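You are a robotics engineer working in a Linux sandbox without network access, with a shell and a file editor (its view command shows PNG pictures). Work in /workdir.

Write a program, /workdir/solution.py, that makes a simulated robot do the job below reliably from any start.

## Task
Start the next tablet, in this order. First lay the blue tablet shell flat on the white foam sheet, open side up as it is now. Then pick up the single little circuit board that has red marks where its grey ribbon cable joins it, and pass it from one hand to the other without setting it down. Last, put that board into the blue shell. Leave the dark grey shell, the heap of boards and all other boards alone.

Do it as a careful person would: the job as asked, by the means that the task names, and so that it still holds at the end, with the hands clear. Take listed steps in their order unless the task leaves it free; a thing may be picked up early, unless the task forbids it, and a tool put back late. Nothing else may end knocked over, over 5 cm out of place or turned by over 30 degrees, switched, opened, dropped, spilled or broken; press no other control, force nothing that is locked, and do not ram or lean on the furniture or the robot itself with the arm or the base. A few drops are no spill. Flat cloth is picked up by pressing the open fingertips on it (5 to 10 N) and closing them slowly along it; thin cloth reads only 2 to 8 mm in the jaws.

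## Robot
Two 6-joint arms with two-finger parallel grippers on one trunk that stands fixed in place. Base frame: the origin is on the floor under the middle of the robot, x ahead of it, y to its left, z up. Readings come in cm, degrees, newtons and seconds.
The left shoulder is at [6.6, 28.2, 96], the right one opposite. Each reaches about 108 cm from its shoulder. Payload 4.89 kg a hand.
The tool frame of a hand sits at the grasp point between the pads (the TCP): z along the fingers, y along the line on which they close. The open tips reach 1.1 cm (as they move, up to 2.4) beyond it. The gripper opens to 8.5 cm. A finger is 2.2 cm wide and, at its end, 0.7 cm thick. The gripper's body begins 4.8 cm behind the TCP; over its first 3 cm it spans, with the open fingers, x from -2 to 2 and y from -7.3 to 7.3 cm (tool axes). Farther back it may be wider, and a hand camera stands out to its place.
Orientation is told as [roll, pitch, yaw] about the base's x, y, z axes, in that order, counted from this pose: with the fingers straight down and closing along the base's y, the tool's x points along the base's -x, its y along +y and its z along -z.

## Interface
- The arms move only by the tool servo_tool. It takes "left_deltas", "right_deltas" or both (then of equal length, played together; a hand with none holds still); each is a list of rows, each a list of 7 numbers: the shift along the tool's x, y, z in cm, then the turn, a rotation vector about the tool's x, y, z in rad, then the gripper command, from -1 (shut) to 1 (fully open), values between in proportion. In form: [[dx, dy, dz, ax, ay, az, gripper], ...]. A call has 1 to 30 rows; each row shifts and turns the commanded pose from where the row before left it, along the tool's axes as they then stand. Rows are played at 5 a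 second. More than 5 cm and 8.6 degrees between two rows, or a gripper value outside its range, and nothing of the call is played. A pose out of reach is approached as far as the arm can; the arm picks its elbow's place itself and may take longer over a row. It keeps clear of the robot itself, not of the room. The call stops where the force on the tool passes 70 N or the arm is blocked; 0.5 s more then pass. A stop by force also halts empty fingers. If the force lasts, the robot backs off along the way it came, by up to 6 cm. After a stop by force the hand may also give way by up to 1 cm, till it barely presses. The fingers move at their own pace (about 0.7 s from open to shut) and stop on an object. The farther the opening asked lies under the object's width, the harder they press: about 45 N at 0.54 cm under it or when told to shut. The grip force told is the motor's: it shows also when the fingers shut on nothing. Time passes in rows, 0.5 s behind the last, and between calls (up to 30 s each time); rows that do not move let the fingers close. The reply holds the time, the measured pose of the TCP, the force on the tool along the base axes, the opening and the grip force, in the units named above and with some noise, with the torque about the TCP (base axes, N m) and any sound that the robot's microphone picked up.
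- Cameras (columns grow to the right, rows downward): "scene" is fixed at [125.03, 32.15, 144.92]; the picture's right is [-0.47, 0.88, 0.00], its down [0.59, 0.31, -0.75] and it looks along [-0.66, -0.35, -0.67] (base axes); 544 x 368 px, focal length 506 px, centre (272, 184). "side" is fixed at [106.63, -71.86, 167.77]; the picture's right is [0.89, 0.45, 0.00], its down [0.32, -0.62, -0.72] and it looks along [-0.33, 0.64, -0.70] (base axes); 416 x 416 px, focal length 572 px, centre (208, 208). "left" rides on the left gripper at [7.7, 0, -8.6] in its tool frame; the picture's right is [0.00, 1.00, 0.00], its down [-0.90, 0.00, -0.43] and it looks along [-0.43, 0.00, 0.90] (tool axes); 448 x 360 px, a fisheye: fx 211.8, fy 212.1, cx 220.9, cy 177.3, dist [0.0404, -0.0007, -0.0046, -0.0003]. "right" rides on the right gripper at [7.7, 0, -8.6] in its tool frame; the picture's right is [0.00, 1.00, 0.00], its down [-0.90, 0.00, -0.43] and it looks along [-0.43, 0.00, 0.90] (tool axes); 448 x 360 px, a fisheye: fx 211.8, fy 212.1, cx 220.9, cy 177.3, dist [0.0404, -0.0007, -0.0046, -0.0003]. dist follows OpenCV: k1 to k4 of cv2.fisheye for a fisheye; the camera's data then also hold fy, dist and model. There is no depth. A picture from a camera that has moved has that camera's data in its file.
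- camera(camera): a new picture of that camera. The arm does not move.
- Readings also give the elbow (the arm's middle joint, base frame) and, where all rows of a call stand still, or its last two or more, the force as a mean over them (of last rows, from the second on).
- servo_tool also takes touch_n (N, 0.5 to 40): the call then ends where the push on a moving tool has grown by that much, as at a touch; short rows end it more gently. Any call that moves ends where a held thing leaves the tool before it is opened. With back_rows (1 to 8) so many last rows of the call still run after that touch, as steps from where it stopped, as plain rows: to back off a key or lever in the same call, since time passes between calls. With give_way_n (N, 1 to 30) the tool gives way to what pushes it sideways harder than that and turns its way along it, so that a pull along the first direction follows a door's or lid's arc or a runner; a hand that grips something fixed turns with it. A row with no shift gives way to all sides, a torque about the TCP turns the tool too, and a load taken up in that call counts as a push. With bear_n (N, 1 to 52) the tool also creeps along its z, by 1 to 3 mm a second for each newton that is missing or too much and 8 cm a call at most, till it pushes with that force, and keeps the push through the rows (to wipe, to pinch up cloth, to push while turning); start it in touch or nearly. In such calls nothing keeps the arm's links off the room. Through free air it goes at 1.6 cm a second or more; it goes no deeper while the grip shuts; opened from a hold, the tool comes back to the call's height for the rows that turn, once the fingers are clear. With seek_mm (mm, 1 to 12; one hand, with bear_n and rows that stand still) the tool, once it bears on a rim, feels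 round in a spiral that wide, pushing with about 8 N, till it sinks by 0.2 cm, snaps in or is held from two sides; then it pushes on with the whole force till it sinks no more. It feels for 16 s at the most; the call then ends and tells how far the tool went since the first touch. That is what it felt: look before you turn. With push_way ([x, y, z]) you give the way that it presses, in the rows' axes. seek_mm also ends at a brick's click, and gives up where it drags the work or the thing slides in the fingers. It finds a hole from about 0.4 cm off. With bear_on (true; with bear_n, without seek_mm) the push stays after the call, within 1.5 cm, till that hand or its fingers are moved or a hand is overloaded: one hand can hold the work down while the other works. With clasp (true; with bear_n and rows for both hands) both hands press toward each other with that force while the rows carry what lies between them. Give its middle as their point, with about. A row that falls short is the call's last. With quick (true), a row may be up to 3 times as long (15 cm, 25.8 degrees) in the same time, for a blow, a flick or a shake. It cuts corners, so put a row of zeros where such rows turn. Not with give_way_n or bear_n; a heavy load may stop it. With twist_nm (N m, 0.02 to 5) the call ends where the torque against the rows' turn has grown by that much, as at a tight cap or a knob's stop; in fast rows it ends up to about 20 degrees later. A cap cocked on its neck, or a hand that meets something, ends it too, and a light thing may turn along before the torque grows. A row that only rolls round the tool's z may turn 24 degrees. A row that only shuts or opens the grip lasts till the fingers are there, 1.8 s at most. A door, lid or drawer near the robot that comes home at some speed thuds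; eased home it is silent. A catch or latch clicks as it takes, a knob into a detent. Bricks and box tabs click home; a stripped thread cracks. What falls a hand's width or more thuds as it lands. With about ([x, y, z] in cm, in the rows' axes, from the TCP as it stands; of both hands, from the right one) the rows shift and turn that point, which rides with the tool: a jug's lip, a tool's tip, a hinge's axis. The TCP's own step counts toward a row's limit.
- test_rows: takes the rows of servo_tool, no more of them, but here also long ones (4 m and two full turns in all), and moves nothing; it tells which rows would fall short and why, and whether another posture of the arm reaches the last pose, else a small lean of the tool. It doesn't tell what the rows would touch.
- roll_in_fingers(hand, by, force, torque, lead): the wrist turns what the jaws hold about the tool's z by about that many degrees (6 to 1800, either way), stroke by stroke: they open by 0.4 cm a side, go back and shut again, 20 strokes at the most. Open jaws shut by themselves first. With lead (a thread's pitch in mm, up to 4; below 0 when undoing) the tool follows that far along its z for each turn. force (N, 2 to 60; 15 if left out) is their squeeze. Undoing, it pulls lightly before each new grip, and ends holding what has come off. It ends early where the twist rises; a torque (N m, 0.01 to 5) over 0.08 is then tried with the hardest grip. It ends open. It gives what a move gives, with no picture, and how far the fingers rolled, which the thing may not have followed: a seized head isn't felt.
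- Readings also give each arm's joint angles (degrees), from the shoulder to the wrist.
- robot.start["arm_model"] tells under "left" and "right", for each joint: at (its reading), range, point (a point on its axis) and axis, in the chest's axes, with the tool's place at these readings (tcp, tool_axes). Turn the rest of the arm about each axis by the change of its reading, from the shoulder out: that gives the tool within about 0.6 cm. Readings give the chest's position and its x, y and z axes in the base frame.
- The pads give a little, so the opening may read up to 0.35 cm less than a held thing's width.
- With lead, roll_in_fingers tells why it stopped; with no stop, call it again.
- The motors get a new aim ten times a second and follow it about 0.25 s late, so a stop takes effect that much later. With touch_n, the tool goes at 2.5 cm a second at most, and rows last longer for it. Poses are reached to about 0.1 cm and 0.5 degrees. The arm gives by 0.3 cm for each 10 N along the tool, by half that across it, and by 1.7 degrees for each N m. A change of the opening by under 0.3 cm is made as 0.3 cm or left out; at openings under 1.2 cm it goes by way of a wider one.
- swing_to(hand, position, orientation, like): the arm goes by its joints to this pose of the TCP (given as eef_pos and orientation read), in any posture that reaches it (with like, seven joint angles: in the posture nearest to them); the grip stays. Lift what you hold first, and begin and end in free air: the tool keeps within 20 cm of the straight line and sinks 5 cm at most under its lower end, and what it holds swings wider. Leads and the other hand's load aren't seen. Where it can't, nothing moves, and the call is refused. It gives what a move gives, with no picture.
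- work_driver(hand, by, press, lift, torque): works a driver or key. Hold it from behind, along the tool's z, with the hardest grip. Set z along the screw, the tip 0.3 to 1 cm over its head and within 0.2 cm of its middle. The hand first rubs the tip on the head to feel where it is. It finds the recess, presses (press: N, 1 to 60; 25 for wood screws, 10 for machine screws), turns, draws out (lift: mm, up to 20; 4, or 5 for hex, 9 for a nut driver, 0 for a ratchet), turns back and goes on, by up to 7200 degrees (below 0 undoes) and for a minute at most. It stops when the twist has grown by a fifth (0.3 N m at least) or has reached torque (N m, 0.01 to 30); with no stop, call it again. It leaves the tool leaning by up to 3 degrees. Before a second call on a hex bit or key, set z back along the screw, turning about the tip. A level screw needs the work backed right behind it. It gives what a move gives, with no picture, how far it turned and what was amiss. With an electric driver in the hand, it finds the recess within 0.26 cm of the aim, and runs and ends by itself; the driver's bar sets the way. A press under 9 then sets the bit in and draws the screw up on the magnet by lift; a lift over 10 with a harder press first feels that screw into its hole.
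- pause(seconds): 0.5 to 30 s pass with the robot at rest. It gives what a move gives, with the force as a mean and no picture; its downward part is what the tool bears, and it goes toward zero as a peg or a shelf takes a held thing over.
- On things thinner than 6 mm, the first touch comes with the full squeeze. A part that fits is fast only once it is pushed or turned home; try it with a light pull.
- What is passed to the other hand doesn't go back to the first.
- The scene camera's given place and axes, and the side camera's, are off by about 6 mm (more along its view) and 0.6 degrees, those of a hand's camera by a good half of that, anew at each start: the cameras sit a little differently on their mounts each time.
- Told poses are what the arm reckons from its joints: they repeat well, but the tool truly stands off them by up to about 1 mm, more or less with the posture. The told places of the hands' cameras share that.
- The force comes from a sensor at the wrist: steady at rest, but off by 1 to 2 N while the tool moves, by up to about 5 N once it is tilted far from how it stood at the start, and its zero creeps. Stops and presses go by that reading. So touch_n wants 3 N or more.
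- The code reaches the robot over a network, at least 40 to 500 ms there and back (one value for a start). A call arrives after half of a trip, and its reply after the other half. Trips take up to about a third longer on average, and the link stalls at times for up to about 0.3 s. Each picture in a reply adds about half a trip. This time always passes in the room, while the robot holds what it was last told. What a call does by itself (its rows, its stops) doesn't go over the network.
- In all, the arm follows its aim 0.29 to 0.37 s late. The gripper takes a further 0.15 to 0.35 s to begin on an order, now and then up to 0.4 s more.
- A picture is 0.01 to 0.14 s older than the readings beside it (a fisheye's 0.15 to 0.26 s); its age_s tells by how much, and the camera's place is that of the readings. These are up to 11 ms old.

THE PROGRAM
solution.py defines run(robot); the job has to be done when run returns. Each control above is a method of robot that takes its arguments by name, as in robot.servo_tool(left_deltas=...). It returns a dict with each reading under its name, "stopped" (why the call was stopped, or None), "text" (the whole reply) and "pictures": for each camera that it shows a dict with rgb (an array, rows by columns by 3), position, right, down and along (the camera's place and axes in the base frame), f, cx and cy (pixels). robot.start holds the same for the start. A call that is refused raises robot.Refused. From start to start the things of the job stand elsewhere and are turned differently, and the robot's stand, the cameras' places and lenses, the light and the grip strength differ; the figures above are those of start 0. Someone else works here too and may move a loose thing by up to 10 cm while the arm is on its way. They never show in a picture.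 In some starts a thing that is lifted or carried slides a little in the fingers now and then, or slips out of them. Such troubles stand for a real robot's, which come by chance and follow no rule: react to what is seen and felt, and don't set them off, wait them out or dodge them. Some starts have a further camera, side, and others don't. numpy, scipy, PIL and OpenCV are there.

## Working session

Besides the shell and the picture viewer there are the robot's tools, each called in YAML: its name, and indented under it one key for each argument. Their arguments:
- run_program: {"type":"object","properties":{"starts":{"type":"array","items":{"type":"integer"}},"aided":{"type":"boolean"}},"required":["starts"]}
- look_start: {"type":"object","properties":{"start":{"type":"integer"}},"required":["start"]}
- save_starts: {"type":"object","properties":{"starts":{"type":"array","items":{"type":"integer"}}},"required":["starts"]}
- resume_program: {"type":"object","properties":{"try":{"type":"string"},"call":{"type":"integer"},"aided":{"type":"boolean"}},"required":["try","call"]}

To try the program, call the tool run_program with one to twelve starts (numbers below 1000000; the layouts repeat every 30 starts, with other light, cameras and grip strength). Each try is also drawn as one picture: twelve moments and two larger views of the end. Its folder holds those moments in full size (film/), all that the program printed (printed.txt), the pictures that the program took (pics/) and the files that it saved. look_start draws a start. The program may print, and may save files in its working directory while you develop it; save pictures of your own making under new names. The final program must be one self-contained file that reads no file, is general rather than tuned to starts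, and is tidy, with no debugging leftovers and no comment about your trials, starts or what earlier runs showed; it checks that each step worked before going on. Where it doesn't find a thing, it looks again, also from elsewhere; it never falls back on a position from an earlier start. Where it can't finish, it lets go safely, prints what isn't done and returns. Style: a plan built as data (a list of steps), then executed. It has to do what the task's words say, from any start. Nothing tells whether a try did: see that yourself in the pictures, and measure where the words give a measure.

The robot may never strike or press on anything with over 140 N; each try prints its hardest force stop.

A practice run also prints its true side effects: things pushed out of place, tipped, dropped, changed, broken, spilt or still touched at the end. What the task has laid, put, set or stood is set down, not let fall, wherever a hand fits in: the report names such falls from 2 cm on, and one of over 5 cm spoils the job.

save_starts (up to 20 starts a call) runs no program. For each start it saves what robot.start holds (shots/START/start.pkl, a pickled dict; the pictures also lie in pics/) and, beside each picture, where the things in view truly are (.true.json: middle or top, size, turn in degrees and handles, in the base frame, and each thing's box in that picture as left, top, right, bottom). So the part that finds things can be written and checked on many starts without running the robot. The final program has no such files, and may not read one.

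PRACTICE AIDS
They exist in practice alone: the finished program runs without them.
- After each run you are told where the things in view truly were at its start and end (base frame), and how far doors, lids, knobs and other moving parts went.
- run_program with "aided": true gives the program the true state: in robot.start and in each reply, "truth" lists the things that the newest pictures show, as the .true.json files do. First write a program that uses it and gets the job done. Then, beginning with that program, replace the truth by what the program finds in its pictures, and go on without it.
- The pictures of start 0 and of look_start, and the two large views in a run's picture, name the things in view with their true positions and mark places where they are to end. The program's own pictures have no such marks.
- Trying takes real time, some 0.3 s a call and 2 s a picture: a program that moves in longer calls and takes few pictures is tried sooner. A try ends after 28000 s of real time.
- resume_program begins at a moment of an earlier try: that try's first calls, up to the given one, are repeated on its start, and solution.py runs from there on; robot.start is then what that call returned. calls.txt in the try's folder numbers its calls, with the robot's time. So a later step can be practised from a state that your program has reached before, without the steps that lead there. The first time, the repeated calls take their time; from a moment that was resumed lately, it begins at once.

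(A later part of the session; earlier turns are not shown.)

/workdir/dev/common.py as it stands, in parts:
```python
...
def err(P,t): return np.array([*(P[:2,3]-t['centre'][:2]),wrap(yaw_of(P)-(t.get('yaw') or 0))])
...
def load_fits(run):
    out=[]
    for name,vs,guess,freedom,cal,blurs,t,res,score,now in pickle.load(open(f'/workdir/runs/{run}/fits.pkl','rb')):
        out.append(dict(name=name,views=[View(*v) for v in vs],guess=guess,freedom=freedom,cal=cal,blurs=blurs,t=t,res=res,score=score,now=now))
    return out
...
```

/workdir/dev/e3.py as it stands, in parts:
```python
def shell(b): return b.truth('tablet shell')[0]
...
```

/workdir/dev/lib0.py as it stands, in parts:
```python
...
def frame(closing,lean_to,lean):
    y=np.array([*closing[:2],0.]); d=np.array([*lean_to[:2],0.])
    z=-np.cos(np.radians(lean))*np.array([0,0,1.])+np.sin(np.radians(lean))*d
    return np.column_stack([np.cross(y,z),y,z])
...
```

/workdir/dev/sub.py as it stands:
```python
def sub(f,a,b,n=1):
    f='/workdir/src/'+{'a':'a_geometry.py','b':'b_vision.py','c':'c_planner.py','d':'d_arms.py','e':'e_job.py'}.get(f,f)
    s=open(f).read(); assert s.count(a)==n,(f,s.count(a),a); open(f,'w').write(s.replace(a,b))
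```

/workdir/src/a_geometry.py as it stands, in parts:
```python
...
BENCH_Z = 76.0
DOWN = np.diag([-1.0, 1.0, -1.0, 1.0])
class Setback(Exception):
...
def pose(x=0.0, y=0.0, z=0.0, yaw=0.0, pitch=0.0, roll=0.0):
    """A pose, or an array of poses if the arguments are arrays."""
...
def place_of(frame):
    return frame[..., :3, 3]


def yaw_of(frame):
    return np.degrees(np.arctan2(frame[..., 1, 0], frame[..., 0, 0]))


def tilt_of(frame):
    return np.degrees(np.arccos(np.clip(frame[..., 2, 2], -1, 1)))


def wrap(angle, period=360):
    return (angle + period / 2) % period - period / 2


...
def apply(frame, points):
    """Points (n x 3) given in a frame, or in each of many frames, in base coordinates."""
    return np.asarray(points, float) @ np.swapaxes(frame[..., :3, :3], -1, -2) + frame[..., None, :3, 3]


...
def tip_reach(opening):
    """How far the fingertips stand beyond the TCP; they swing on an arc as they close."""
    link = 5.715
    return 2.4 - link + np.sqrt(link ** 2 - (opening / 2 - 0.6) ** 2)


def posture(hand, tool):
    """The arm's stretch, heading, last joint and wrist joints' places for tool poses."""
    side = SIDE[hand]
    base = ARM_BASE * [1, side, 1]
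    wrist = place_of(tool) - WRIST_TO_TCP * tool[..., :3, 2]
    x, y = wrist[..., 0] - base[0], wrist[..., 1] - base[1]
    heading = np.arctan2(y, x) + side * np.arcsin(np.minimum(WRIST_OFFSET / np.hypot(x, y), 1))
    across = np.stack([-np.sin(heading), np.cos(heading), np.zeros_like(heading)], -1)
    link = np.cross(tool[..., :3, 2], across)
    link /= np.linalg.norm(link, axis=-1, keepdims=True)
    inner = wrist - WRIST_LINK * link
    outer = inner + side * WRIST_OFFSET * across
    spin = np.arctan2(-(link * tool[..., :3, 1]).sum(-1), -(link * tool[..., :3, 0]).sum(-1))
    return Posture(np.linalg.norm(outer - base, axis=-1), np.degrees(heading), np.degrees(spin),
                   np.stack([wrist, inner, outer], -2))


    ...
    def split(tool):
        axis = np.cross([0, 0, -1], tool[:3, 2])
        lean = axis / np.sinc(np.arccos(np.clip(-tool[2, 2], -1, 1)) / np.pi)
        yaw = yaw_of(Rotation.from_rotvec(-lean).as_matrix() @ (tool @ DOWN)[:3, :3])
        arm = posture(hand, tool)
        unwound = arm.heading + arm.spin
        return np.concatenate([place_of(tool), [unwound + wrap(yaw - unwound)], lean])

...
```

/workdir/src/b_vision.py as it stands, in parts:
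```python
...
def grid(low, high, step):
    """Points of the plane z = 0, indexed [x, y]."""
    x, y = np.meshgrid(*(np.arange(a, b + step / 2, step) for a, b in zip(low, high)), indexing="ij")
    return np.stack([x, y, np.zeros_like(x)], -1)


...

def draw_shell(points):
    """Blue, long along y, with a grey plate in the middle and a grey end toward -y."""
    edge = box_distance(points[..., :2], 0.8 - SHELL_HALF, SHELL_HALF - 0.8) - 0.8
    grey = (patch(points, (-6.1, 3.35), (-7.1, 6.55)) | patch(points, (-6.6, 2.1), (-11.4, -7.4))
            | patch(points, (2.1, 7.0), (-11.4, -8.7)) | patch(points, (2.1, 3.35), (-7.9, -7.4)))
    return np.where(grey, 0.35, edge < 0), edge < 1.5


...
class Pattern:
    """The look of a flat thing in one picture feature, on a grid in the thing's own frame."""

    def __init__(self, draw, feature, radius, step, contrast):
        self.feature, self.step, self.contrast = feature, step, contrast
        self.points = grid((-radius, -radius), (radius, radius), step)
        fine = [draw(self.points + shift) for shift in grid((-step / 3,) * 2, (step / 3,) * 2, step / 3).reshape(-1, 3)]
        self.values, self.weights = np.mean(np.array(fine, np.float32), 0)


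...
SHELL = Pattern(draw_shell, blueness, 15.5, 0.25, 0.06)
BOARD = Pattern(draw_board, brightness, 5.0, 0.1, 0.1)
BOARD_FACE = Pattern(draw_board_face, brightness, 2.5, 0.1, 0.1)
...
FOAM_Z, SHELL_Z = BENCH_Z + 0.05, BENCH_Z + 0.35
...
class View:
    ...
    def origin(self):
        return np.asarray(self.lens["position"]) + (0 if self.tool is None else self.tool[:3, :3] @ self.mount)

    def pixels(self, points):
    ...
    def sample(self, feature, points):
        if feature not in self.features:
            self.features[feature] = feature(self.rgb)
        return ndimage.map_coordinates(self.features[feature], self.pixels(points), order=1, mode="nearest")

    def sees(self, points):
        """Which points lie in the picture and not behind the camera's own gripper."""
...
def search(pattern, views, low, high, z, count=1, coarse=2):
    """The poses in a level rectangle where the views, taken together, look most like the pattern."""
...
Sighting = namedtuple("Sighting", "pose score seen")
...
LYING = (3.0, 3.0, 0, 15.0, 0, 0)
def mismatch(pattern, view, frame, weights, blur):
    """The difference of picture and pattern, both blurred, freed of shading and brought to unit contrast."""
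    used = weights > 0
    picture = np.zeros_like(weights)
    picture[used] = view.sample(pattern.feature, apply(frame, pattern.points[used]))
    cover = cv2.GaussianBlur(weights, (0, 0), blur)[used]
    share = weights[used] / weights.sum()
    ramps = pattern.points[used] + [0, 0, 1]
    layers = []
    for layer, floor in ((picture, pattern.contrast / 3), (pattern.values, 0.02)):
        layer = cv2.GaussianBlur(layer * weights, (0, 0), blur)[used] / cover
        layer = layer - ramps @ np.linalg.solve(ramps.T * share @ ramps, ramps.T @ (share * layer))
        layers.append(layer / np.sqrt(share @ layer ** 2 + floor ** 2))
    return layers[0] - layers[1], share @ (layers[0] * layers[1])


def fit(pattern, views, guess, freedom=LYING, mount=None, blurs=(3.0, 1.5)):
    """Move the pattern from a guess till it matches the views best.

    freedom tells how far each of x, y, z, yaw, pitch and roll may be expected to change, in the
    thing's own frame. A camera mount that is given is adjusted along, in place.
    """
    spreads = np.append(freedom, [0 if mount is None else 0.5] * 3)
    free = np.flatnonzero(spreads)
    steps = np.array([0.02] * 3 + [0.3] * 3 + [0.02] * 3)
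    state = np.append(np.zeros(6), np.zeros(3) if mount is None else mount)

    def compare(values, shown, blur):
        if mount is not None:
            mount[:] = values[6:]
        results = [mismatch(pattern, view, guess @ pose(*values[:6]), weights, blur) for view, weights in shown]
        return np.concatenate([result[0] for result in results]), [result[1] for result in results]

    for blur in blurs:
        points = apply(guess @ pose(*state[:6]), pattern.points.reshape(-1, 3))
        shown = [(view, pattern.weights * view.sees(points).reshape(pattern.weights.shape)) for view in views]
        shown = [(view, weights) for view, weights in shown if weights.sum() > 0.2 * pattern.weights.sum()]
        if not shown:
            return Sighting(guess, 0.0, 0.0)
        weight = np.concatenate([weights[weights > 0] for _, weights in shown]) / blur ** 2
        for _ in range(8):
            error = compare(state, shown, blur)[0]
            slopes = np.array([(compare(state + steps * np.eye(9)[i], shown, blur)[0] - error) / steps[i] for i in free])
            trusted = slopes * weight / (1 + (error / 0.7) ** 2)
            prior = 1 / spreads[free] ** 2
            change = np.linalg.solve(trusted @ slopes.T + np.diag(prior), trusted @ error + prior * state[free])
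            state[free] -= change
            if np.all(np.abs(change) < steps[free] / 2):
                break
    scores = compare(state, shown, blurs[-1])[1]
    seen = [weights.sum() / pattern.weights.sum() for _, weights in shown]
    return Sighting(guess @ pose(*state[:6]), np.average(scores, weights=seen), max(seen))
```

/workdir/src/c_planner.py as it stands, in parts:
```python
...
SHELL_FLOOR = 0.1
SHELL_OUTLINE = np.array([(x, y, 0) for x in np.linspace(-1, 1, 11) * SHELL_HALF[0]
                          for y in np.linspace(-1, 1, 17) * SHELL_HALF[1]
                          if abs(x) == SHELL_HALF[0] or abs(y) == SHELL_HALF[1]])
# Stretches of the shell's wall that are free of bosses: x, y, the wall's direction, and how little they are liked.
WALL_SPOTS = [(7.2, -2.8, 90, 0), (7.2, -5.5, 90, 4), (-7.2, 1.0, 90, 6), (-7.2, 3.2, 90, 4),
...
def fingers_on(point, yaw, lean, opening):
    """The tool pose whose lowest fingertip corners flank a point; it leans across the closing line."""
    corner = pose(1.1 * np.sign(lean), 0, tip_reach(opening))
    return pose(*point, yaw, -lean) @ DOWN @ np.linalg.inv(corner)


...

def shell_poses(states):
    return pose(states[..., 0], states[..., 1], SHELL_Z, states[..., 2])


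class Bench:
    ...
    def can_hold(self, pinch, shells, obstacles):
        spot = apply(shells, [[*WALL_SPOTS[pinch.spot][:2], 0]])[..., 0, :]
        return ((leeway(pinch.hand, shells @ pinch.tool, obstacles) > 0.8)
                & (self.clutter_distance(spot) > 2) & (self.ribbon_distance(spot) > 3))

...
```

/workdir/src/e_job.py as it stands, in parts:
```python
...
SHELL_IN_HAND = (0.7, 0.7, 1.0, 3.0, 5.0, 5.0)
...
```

View /workdir/v/a.png

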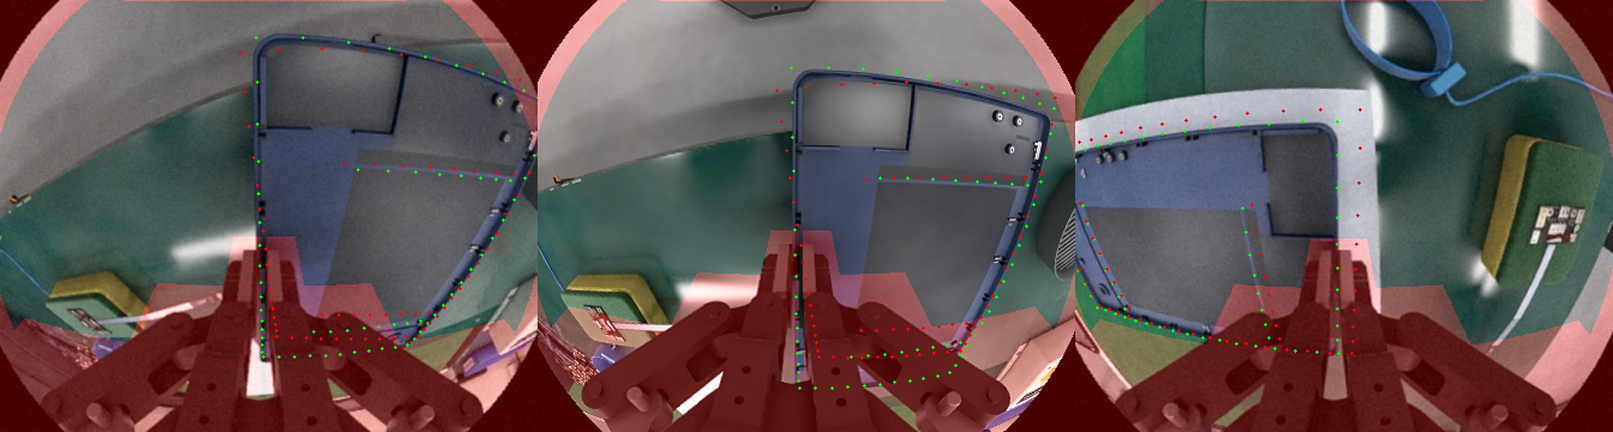

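```bash
cd /workdir && cat > dev/t2.py <<'EOF'
exec(open('/workdir/dev/common.py').read())
import re
def raw(rgb): return np.log((rgb[...,2]+8)/(rgb[...,1]+8))
def raw2(rgb): return np.log((rgb[...,2]+8)/(rgb[...,:2].max(-1)+8))
R={'blue':grid((4,-6),(6,5),.5),'plate':grid((-5,-6),(2.5,5.5),.5),'end':grid((-5.5,-10.5),(1,-8),.5),'out':np.array([(x,y,0) for x in (-8.5,8.5) for y in range(-11,12)])}
for run in sorted(glob.glob('runs/01[23]_*')):
    fs=[f for f in load_fits(run[5:]) if f['name']=='SHELL' and f['freedom']!=SHELL_IN_HAND]
    o=[]
    for f in (fs[0],fs[-1]):
        v=f['views'][0]
        for k,P in R.items():
            X=apply(f['res'],P.reshape(-1,3)); X=X[v.sees(X)]
            o.append(np.median(v.sample(raw,X)) if len(X) else np.nan)
    L=open(run+'/log.txt').read()
    s=''
    for m in re.finditer(r'LEG (\w+) spot (\d) lean (\d+).*?\n.*?touch_n\': 4.*?\n[^\n]*? o ([\d.]+)',L,re.S): s+=' %s%s/%s o=%s'%(m[1][0],m[2],m[3],m[4])
    t=[f['t']['tilt'] for f in load_fits(run[5:]) if f['name']=='SHELL' and f['freedom']==SHELL_IN_HAND]
    print('%-8s'%run[9:],np.array(o),s,t)
EOF
python3 dev/t2.py
```

```text
start1   [ 0.32  0.08  0.08 -0.13  0.32  0.09  0.06  0.04]  l3/0 o=0.2 r1/12 o=0.4 [3, 5, 3, 6]
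start2   [ 0.23  0.03  0.05 -0.09  0.27  0.06  0.06  0.01]  r3/12 o=0.4 [8, 5]
start3   [ 0.3   0.07  0.05 -0.05  0.28  0.05  0.02  0.02]  r0/12 o=0.45 [11, 11]
start4   [ 0.19  0.   -0.01 -0.11  0.23  0.02  0.03 -0.01]  r2/0 o=0.4 [1, 4]
start5   [ 0.21 -0.01  0.02 -0.11  0.21  0.01  0.02 -0.03]  r3/12 o=0.4 [11, 6]
start6   [ 0.22  0.07  0.07 -0.05  0.25  0.03  0.03 -0.  ]  r1/12 o=0.39 [2, 8]
start10  [ 0.25  0.05  0.06 -0.07  0.24  0.01 -0.03 -0.01]  r0/12 o=0.39 [12, 7]
start11  [ 0.27  0.07  0.04 -0.06  0.3   0.07  0.04  0.02]  r0/12 o=0.42 r0/12 o=0.46 r1/0 o=0.42 r4/0 o=0.19 [12, 1, 1, 3, 4]
start12  [ 0.24  0.06  0.06 -0.06  0.29  0.07  0.03  0.03]  r0/0 o=0.42 r4/0 o=0.19 r4/0 o=0.19 [2, 0, 4, 4]
start13  [ 0.23  0.02  0.01 -0.09  0.27  0.04  0.02  0.  ]  r1/12 o=0.39 [1, 6]
start14  [ 0.32  0.11  0.1  -0.    0.34  0.12  0.06  0.04]  r0/0 o=0.41 [6, 2]
start15  [ 0.22  0.01  0.02 -0.11  0.21  0.02  0.03 -0.01]  r3/24 o=0.21 [4, 6]
start16  [ 0.28  0.07  0.08 -0.05  0.24  0.04  0.04  0.  ]  r3/0 o=0.2 [2, 8]
start17  [0.32 0.15 0.15 0.03 0.32 0.1  0.06 0.05]  r0/12 o=0.41 [3, 4]
start18  [ 0.2   0.02  0.03 -0.1   0.25  0.03  0.04 -0.03]  r3/12 o=0.4 [12, 7]
start7   [ 0.26  0.06  0.05 -0.07  0.26  0.07  0.08 -0.03]  r3/24 o=0.2 [2, 7]
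start8   [ 0.3   0.08  0.09 -0.04  0.28  0.09  0.1  -0.  ]  r3/12 o=0.38 [12, 14]
start9   [ 0.29  0.08  0.05 -0.02  0.3   0.1   0.04  0.03]  r0/0 o=0.44 [2, 5]
```

```bash
cd /workdir && cat > dev/t3.py <<'EOF'
exec(open('/workdir/dev/common.py').read())
# strips along each wall, best-resolution views
P=grid((-8.5,-13),(8.5,13),0.03)
acc=np.zeros(P.shape[:2]+(3,)); W=np.zeros(P.shape[:2])
X0=P.reshape(-1,3)
for run in sorted(glob.glob('runs/01[23]_*')):
    for f in load_fits(run[5:]):
        if f['name']!='SHELL' or f['freedom']==SHELL_IN_HAND: continue
        t=f['t']
        if t['tilt']>0 or t['centre'][2]>76.45: continue
        v=f['views'][0]; F=pose(*f['res'][:2,3],76.55,yaw_of(f['res']))
        if np.abs(err(F,t)[:2]).max()>0.25: continue
        X=apply(F,X0); d=X-v.origin(); dist=np.linalg.norm(d,axis=1); c=-d[:,2]/dist
        w=(v.sees(X)*(12/dist)**6*c**4).reshape(P.shape[:2])
        rc=v.pixels(X).astype(np.float32)
        im=cv2.remap(v.rgb,rc[1].reshape(P.shape[:2]),rc[0].reshape(P.shape[:2]),cv2.INTER_CUBIC)
        im=im/np.median(im[w>0][:,2])*110
        acc+=im*w[...,None]; W+=w
im=np.clip(acc/(W[...,None]+1e-12)*1.3,0,255).astype(np.uint8)[:,:,::-1]
im=cv2.resize(im,None,fx=1.7,fy=1.7,interpolation=cv2.INTER_CUBIC); k=1.7/0.03
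for y in range(-12,13):
    for x0 in (0,im.shape[0]-14): cv2.putText(im,str(y),(int((y+13)*k)-6,x0+12),0,0.45,(0,255,255),1)
for x in range(-7,8):
    for y0 in (0,im.shape[1]-22): cv2.putText(im,str(x),(y0,int((x+8.5)*k)+4),0,0.45,(0,255,255),1)
cv2.imwrite('v/a.png',im)
EOF
python3 dev/t3.py; for s in 012_start3 013_start8 013_start10 013_start18 012_start5; do echo $s; awk '/lay the shell/{p=1} /pick up the board/{p=0} p' runs/$s/log.txt | grep -oE "^ *[0-9.]+ #[0-9]+|o [0-9.]+ .*shell\(.*\)" | grep shell | sed -E 's/stopped.*shell/shell/' | tr '\n' ';'; echo; done
```

```text
012_start3
o 0.45  shell([73.0, 15.4, 76.4], -4.0, 0, [76.0, 76.7]);o 0.38  shell([73.2, 18.9, 76.6], -67.0, 2, [76.0, 77.2]);o 0.38  shell([73.5, 18.8, 78.5], -69.0, 11, [76.7, 80.2]);o 0.38  shell([92.1, 6.0, 79.9], -104.0, 9, [78.2, 81.6]);o 0.38  shell([97.3, -3.6, 79.7], -92.0, 11, [77.8, 81.6]);o 0.29  shell([97.1, -2.7, 77.5], -90.0, 6, [75.8, 79.1]);o 0.26 shell([97.1, -2.6, 76.6], -89.0, 0, [76.1, 77.0]);o 1.98  shell([97.0, -2.6, 76.5], -89.0, 0, [76.2, 76.9]);
013_start8
o 1.99 shell([85.9, 13.3, 76.4], 66.0, 0, [76.0, 76.8]);o 0.38  shell([86.1, 13.4, 76.4], 64.0, 0, [76.0, 76.8]);o 0.28  shell([86.2, 13.1, 78.4], 64.0, 12, [76.4, 80.4]);o 0.28  shell([94.6, -2.1, 78.7], 88.0, 13, [76.3, 81.0]);o 0.28  shell([97.3, -8.5, 78.6], 89.0, 14, [76.2, 80.9]);o 0.28  shell([96.9, -7.9, 77.9], 90.0, 7, [76.6, 79.3]);o 0.24 shell([96.8, -7.8, 76.5], 91.0, 0, [76.2, 76.9]);o 0.24  shell([96.8, -7.8, 76.6], 91.0, 0, [76.1, 77.0]);o 1.99  shell([96.8, -7.8, 76.5], 91.0, 0, [76.2, 76.9]);
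013_start10
o 0.39  shell([87.0, 12.2, 78.4], -92.0, 12, [76.4, 80.4]);o 0.39  shell([96.0, -5.5, 80.1], -92.0, 7, [78.6, 81.5]);o 0.39  shell([97.2, -8.3, 80.0], -92.0, 7, [78.5, 81.4]);o 0.39  shell([97.2, -8.2, 78.3], -92.0, 7, [76.9, 79.7]);o 0.45 shell([97.1, -8.1, 76.5], -90.0, 0, [76.1, 77.0]);o 0.45  shell([97.1, -8.1, 76.6], -90.0, 0, [76.1, 77.1]);o 2.01  shell([97.1, -8.1, 76.5], -90.0, 0, [76.2, 76.9]);
013_start18
o 0.4  shell([71.2, 4.9, 76.4], 93.0, 0, [76.0, 76.7]);o 0.37  shell([71.2, 8.6, 76.6], 93.0, 2, [76.0, 77.2]);o 0.28  shell([71.2, 8.4, 78.1], 93.0, 12, [76.0, 80.3]);o 0.28  shell([89.5, 3.4, 80.2], 94.0, 7, [79.0, 81.5]);o 0.28  shell([97.1, -13.2, 80.3], 90.0, 7, [78.9, 81.6]);o 0.28  shell([97.1, -12.5, 77.8], 89.0, 6, [76.4, 79.2]);o 0.25 shell([97.0, -12.4, 76.6], 90.0, 0, [76.1, 77.0]);o 2.01  shell([97.0, -12.4, 76.5], 90.0, 0, [76.2, 76.9]);
012_start5
o 1.99 shell([69.4, 19.2, 76.4], 82.0, 0, [76.0, 76.8]);o 0.4  shell([69.6, 18.9, 76.4], 80.0, 0, [76.0, 76.7]);o 0.27  shell([87.1, 17.0, 78.3], 87.0, 11, [76.1, 80.4]);o 0.27  shell([95.7, -0.5, 80.4], 90.0, 6, [79.2, 81.5]);o 0.27  shell([97.1, -3.1, 80.4], 90.0, 6, [79.2, 81.5]);o 0.27  shell([97.3, -2.9, 77.9], 90.0, 4, [76.8, 78.9]);o 0.23 shell([97.2, -2.9, 76.6], 91.0, 0, [76.2, 77.0]);o 0.23  shell([97.2, -2.8, 76.6], 91.0, 0, [76.2, 77.0]);o 1.99  shell([97.2, -2.9, 76.5], 91.0, 0, [76.2, 76.9]);
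```

View /workdir/v/a.png

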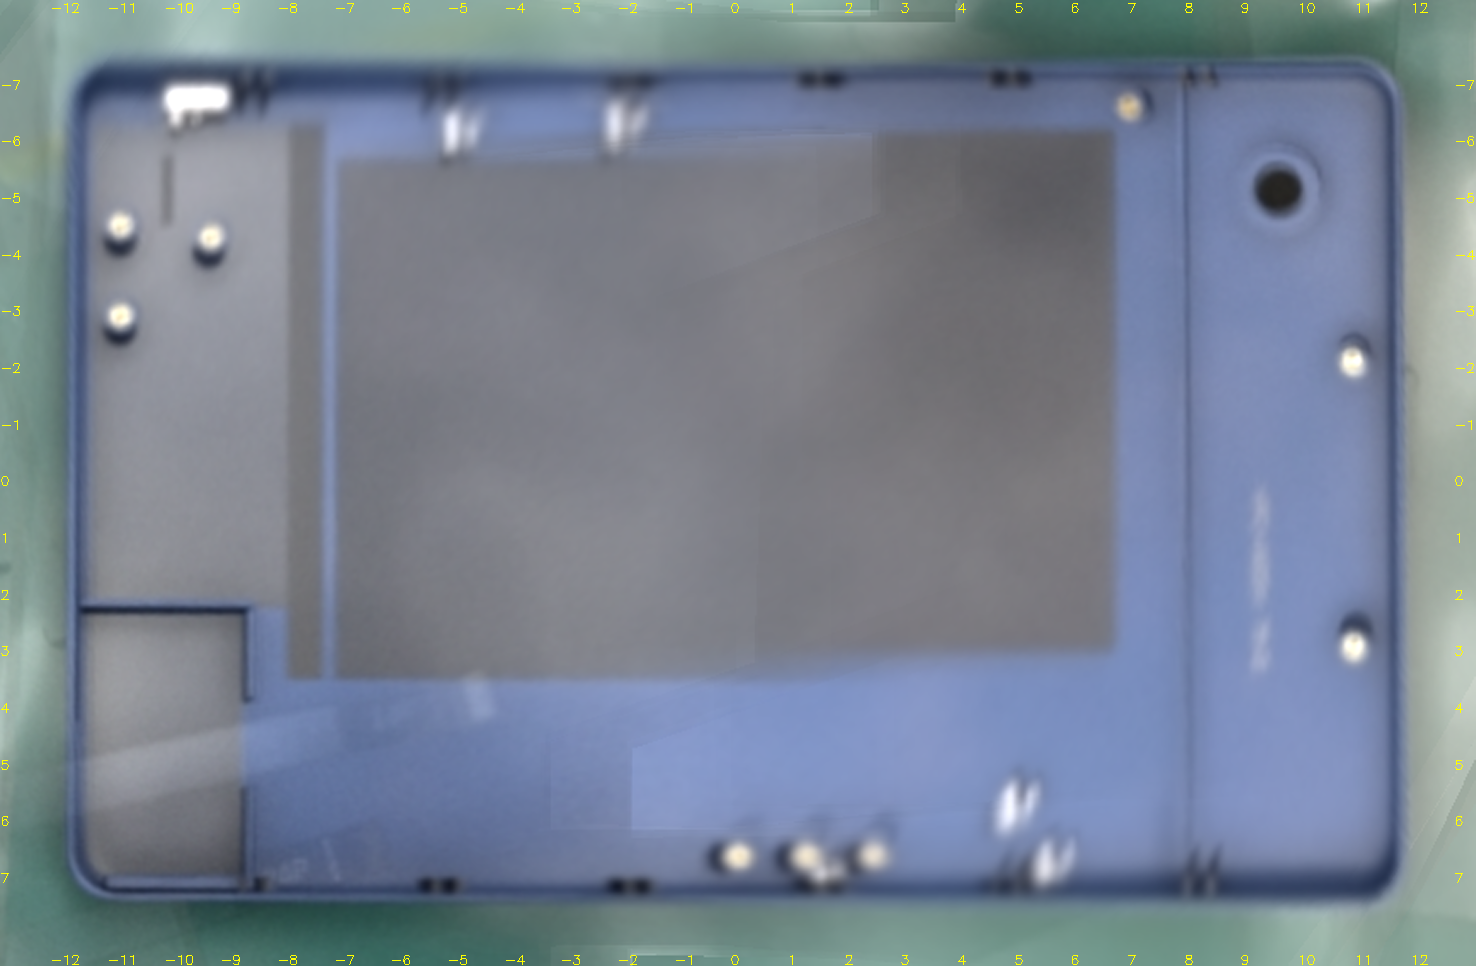

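```bash
cd /workdir
cat > dev/e.py <<'EOF'
exec(open('/workdir/dev/sub.py').read())
sub('b','''def draw_shell(points):
    """Blue, long along y, with a grey plate in the middle and a grey end toward -y."""
''','''def draw_shell(points, grey_value=0.35):
    """Blue, long along y, with a grey plate in the middle and a grey end toward -y."""
''')
sub('b','''    return np.where(grey, 0.35, edge < 0), edge < 1.5
''','''    return np.where(grey, grey_value, edge < 0), edge < 1.5


def draw_shell_blue(points):
    """The blue parts alone, for when anything may lie behind the shell."""
    return draw_shell(points, 0)
''')
sub('b','''    """The look of a flat thing in one picture feature, on a grid in the thing's own frame."""

    def __init__(self, draw, feature, radius, step, contrast):
        self.feature, self.step, self.contrast = feature, step, contrast
''','''    """The look of a flat thing in one picture feature, on a grid in the thing's own frame.

    With any_ground, whatever shows less of the feature than the pattern's blank parts counts as blank.
    """

    def __init__(self, draw, feature, radius, step, contrast, any_ground=False):
        self.feature, self.step, self.contrast, self.any_ground = feature, step, contrast, any_ground
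''')
sub('b','''BOARD = Pattern(''','''SHELL_BLUE = Pattern(draw_shell_blue, blueness, 15.5, 0.25, 0.06, any_ground=True)
BOARD = Pattern(''')
sub('b','''    cover = cv2.GaussianBlur(weights''','''    blank = picture[used & (pattern.values == 0)]
    if pattern.any_ground and blank.size:
        picture = np.maximum(picture, np.percentile(blank, 70))
    cover = cv2.GaussianBlur(weights''')
sub('b','''def fit(pattern, views, guess, freedom=LYING, mount=None, blurs=(3.0, 1.5)):''','''def fit(pattern, views, guess, freedom=LYING, mount=None, blurs=(3.0, 1.5), pivot=np.eye(4)):''')
sub('b','''    freedom tells how far each of x, y, z, yaw, pitch and roll may be expected to change, in the
    thing's own frame. A camera mount that is given is adjusted along, in place.''','''    freedom tells how far each of x, y, z, yaw, pitch and roll may be expected to change, at a pivot
    in the thing's own frame. A camera mount that is given is adjusted along, in place.''')
sub('b','''    def compare(values, shown, blur):''','''    def moved(values):
        return guess @ pivot @ pose(*values[:6]) @ np.linalg.inv(pivot)

    def compare(values, shown, blur):''')
sub('b','guess @ pose(*values[:6]), weights','moved(values), weights')
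sub('b','apply(guess @ pose(*state[:6]), ','apply(moved(state), ')
sub('b','Sighting(guess @ pose(*state[:6]), ','Sighting(moved(state), ')
EOF
python3 dev/e.py; cat > dev/t4.py <<'EOF'
exec(open('/workdir/dev/common.py').read())
E=[];H=[]
for run in sorted(glob.glob('runs/01[23]_*')):
    for f in load_fits(run[5:]):
        if f['name']!='SHELL': continue
        t=f['t']; v=f['views'][0]
        if f['freedom']!=SHELL_IN_HAND:
            r=fit(SHELL_BLUE,f['views'],f['guess'],blurs=f['blurs'])
            e0,e1=err(f['res'],t),err(r.pose,t)
            R=pose(yaw=t['yaw'])[:2,:2].T
            E.append([v.opening,*(R@e0[:2]),e0[2],*(R@e1[:2]),e1[2],f['score'],r.score])
        else:
            g=f['guess']; tip=apply(np.linalg.inv(g)@v.tool,[[0,0,2.4]])[0]
            pv=pose(tip[0],tip[1],0,90 if abs(tip[0])>6 else 0)
            r=fit(SHELL_BLUE,f['views'],g,(0.5,0.1,0.3,1.0,6,8),blurs=f['blurs'],pivot=pv)
            low=apply(r.pose,SHELL_OUTLINE)[:,2].min()-0.35
            print(run[9:],'%5.1f'%f['now'],np.array([*(r.pose[:3,3]-t['centre']),wrap(yaw_of(r.pose)-t['yaw'])]).round(1),'tilt',t['tilt'],'fit %.0f'%tilt_of(r.pose),'low %.1f'%low,t['foot_top_z'][0] if t.get('foot_top_z') else '','%.2f'%r.score)
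E=np.array(E)
for m in (E[:,0]<3,E[:,0]>3): print(m.sum(),'mean',E[m].mean(0)[1:],'\n sd',E[m].std(0)[1:],'\n max',np.abs(E[m]).max(0)[1:],E[m,-1].min())
EOF
python3 dev/t4.py
```

```text
start1 104.1 [-0.   0.1  0.  -0.3] tilt 3 fit 1 low 78.8 78.8 0.96
start1 108.4 [-0.1  0.2 -0.  -0.7] tilt 5 fit 1 low 79.3 78.8 0.95
start1 171.1 [-0.1 -0.  -0.3 -0.2] tilt 3 fit 1 low 78.6 78.6 0.85
start1 178.5 [ 0.2 -0.4 -0.3 -0.8] tilt 6 fit 1 low 79.2 78.8 0.86
start2  93.6 [ 0.   0.1  0.1 -0.3] tilt 8 fit 6 low 77.3 77.0 0.93
start2 102.2 [ 0.2  0.1 -0.3  0.3] tilt 5 fit 1 low 79.4 79.2 0.95
start3 103.2 [-0.1  0.2 -0.3  0.4] tilt 11 fit 6 low 76.8 76.7 0.89
start3 115.6 [ 0.3  0.3 -0.6  0.9] tilt 11 fit 5 low 78.0 77.8 0.87
start4  92.7 [-0.2 -0.   0.   0.2] tilt 1 fit 1 low 79.1 79.1 0.94
start4 101.2 [-0.2 -0.2  0.   0.2] tilt 4 fit 1 low 79.2 78.7 0.95
start5  89.6 [ 0.  -0.2 -0.3 -0.5] tilt 11 fit 8 low 76.3 76.1 0.94
start5  98.5 [ 0.2 -0.2 -0.4 -0.5] tilt 6 fit 1 low 79.5 79.2 0.95
start6  87.5 [-0.1  0.1  0.1 -0.1] tilt 2 fit 0 low 79.2 78.8 0.90
start6  96.5 [ 0.   0.  -0.4  0.4] tilt 8 fit 4 low 77.7 77.6 0.90
start10  85.8 [ 0.   0.1 -0.4  0.4] tilt 12 fit 7 low 76.6 76.4 0.88
start10  94.6 [ 0.1  0.  -0.6  0.9] tilt 7 fit 1 low 78.8 78.5 0.88
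start11 103.5 [-0.5 -0.5  4.5  4.4] tilt 12 fit 25 low 77.2 76.0 0.60
start11 162.9 [ 0.   0.1 -0.1  1.3] tilt 1 fit 2 low 78.9 79.2 0.91
start11 218.8 [ 0.  -0.1 -0.   0.4] tilt 1 fit 2 low 79.2 79.4 0.90
start11 272.1 [ 0.  -0.  -0.1  0.6] tilt 3 fit 3 low 78.3 78.3 0.94
start11 276.7 [ 0.1  0.1 -0.1 -0.2] tilt 4 fit 1 low 79.1 78.6 0.94
start12 100.3 [ 0.3  0.1 -0.2  1.1] tilt 2 fit 1 low 78.8 78.9 0.91
start12 149.7 [ 0.2 -0.2  0.8  0.7] tilt 0 fit 2 low 76.3 76.0 0.90
start12 199.0 [ 0.2  0.  -0.1 -0.5] tilt 4 fit 3 low 77.8 77.8 0.95
start12 210.9 [-0.   0.1 -0.2 -0.5] tilt 4 fit 2 low 78.9 78.5 0.95
start13  90.4 [-0.   0.1 -0.1 -0.3] tilt 1 fit 2 low 78.8 79.1 0.88
start13 101.6 [ 0.  -0.  -0.5  0.9] tilt 6 fit 1 low 79.0 78.7 0.90
start14  91.1 [ 0.1 -0.1 -0.4 -0.1] tilt 6 fit 4 low 77.4 77.4 0.87
start14  99.9 [ 0.1 -0.5  0.1 -1.2] tilt 2 fit 0 low 79.2 78.7 0.89
start15  90.5 [-0.5 -0.   0.3 -0.2] tilt 4 fit 2 low 79.0 78.6 0.89
start15  99.5 [-0.2 -0.3  0.   0.1] tilt 6 fit 3 low 79.1 78.5 0.93
start16  86.9 [-0.  -0.3  0.  -0.5] tilt 2 fit 2 low 78.9 78.9 0.96
start16  95.1 [ 0.  -0.4 -0.3 -0.6] tilt 8 fit 2 low 78.9 78.6 0.96
start17  86.9 [-0.1 -0.  -0.2 -0.6] tilt 3 fit 1 low 78.5 78.5 0.90
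start17  95.7 [-0.1 -0.2 -0.2 -0.3] tilt 4 fit 1 low 79.1 78.6 0.90
start18  85.8 [ 0.  -0.1  0.1 -0.3] tilt 12 fit 10 low 76.3 76.0 0.94
start18  98.7 [ 0.2  0.1 -0.4 -0.3] tilt 7 fit 2 low 79.2 79.0 0.95
start7  84.1 [-0.1 -0.1  0.1 -0.2] tilt 2 fit 1 low 79.1 78.9 0.90
start7  91.2 [-0.  -0.2 -0.3  0.2] tilt 7 fit 2 low 79.2 78.7 0.94
start8  92.0 [-0.2 -0.   0.1 -1. ] tilt 12 fit 10 low 76.7 76.3 0.93
start8 102.6 [ 0.2  0.2 -0.4 -0.2] tilt 14 fit 10 low 76.2 76.2 0.95
start9 104.1 [0.2 0.2 0.  0. ] tilt 2 fit 1 low 79.1 79.0 0.91
start9 113.8 [ 0.1  0.1  0.2 -0.4] tilt 5 fit 4 low 77.9 77.5 0.91
48 mean [-0.05  0.08  0.09 -0.07  0.1   0.05  0.89  0.9 ] 
 sd [0.15 0.2  0.72 0.13 0.16 0.56 0.04 0.03] 
 max [0.35 0.61 2.32 0.34 0.53 1.6  0.94 0.94] 0.8212563963144638
59 mean [-0.06  0.11 -0.14 -0.07  0.09 -0.09  0.91  0.93] 
 sd [0.11 0.12 0.47 0.1  0.12 0.37 0.03 0.01] 
 max [0.29 0.37 1.18 0.28 0.34 1.01 0.95 0.95] 0.8678948136844538
```

```bash
cd /workdir && cat > dev/e.py <<'EOF'
exec(open('/workdir/dev/sub.py').read())
s=open('/workdir/src/c_planner.py').read()
a=s.index('# Stretches of the shell'); b=s.index('def shell_poses')
s=s[:a]+'''# Where the wall can be pinched: on a clip of a long wall, or between the bosses of a short one.
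# Each spot has a pose along the wall, a cost, and the leans that keep the fingers off the bosses.
Spot = namedtuple("Spot", "pose cost leans")
ONE_WAY, BOTH_WAYS = (0, -12, -24), (0, -12, 12, -24, 24)
WALL_SPOTS = [Spot(pose(7.2, -1.85, 0, 90), 2, ONE_WAY), Spot(pose(7.2, -5.2, 0, 90), 0, BOTH_WAYS),
              Spot(pose(-7.2, 1.5, 0, 90), 0, BOTH_WAYS), Spot(pose(-7.2, 4.85, 0, 90), 2, ONE_WAY),
              Spot(pose(-0.2, -11.7), 12, BOTH_WAYS), Spot(pose(4.6, -11.7), 16, BOTH_WAYS),
              Spot(pose(0.4, 11.7), 30, BOTH_WAYS)]
Pinch = namedtuple("Pinch", "hand spot tool cost")
Leg = namedtuple("Leg", "pinch path")
PINCHES = [Pinch(hand, index, spot.pose @ tool, 20 + spot.cost + lean ** 2 / 40)
           for hand in SIDE for index, spot in enumerate(WALL_SPOTS) for lean in spot.leans
           for tool in both_ways(-0.4 * np.sign(lean), 0, BENCH_Z + SHELL_FLOOR - SHELL_Z, 0, lean, 2.0)]


'''+s[b:]
open('/workdir/src/c_planner.py','w').write(s)
sub('c','spot = apply(shells, [[*WALL_SPOTS[pinch.spot][:2], 0]])[..., 0, :]','spot = place_of(shells @ WALL_SPOTS[pinch.spot].pose)',2)
sub('a','''def posture(hand, tool):''','''def fingers_on(x, y, z, yaw, lean, opening):
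    """The tool pose whose lowest fingertip corners flank a point.

    The fingers close across the direction yaw, the camera sits against it, and so does a positive lean.
    """
    corner = pose(1.1 * np.sign(lean), 0, tip_reach(opening))
    return pose(x, y, z, yaw, -lean) @ DOWN @ np.linalg.inv(corner)


def both_ways(x, y, z, yaw, lean, opening):
    """The same place of the fingers with the camera on either side."""
    return [fingers_on(x, y, z, yaw + 180, -lean, opening), fingers_on(x, y, z, yaw, lean, opening)]


def posture(hand, tool):''')
EOF
python3 dev/e.py; cat dev/t_plan.py; python3 - <<'EOF'
import re,glob
for run in sorted(glob.glob('/workdir/runs/01[123]_*')):
    for l in open(run+'/log.txt'):
        if 'start ' in l[:14]: continue
        m=re.match(r' *([\d.]+) #\d+ (left|right) \d+ .*?\[([-\d., ]+)\]',l)
        for n,c in re.findall(r'(shell|board|foam|sponge|shaker|strap)\(\[([-\d., ]+)\]',l):
            import numpy as np
            c=np.array(eval(c)); key=(run,n); 
            old=globals().setdefault('D',{}).get(key); D[key]=c
            if old is not None and np.linalg.norm(c-old)>1.5 and (not m or np.linalg.norm(np.array(eval(m[3]))-c)>15 or float(re.search(r' o ([\d.]+)',l)[1])>3): print(run[-12:],l[:60].strip(),n,old,c)
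    l=open(run+'/log.txt').readline()
EOF
for r in runs/01[23]_*; do python3 - $r <<'EOF'
import re,sys
L=open(sys.argv[1]+'/log.txt').read()
a=re.search(r'shell\(\[([-\d., ]+)\]',L)[1]; b=re.search(r'LEG.*?\[([-\d. ]+)\]',L)[1]
a=eval(a); b=[float(x) for x in b.split()]
if abs(a[0]-b[0])+abs(a[1]-b[1])>1: print(sys.argv[1],a,b)
EOF
done
```

```text
exec(open('/workdir/dev/common.py').read())
def draw(bench,legs,sc=3.2):
    im=np.where(bench.clutter<0,90,235).astype(np.uint8); im=cv2.cvtColor(cv2.resize(im[::-1,::-1],None,fx=sc/2,fy=sc/2),cv2.COLOR_GRAY2BGR)
    px=lambda P:np.int32(np.stack([(45-P[...,1])*sc,(120-P[...,0])*sc],-1))
    box=lambda F,h:px(apply(F,[(h[0],h[1],0),(-h[0],h[1],0),(-h[0],-h[1],0),(h[0],-h[1],0)]))
    cv2.polylines(im,[box(bench.foam,FOAM_HALF)],True,(0,160,0)); cv2.polylines(im,[px(apply(bench.board,[(0,0,0),(14.5,0,0)]))],False,(0,0,255),2)
    cv2.polylines(im,[px(np.array([[bench.edge,-35],[bench.edge,45]]))],False,(0,0,0))
    for l in legs:
        col=(200,80,0) if l.pinch.hand=='left' else (160,0,200)
        S=shell_poses(l.path)
        for F in list(S[::3])+[S[-1]]: cv2.polylines(im,[box(F,SHELL_HALF)],True,col)
        cv2.polylines(im,[px(place_of(S@l.pinch.tool))],False,(0,0,0),2)
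    return im
if __name__=='__main__':
  ims=[]
  for s in range(30):
    st,V,T=start(s); v=list(V.values()); t=T['tablet shell']
    foam=pose(*T['foam sheet']['centre']); shell=pose(*t['centre'][:2],SHELL_Z,t['yaw']); board=pose(*T['returned board']['centre'],90)
    b=Bench(v,foam,shell,board); legs=[]; t0=time.time(); out=[]
    for k in range(4):
        try: l=plan_leg(b,shell,equipment(foam),[])
        except Setback as e: out.append(str(e)); break
        legs.append(l); S=shell_poses(l.path); shell=S[-1]; g=b.gaps(S)
        out.append('%s spot%d lean%.0f n%d eff%.0f clut%.1f lowfoam%.1f'%(l.pinch.hand,l.pinch.spot,180-tilt_of(l.pinch.tool),len(l.path),b.effort(S).max(),g[0].min(),np.where(g[1]<2,g[2],99).min()))
        if np.linalg.norm(place_of(shell)[:2]-place_of(foam)[:2])<.1: break
    print(s,'edge',b.edge-board[0,3],out,round(time.time()-t0,1),flush=True); ims.append(draw(b,legs)); cv2.putText(ims[-1],str(s),(5,215),0,.6,(0,0,0))
  sheet(ims,6)
```

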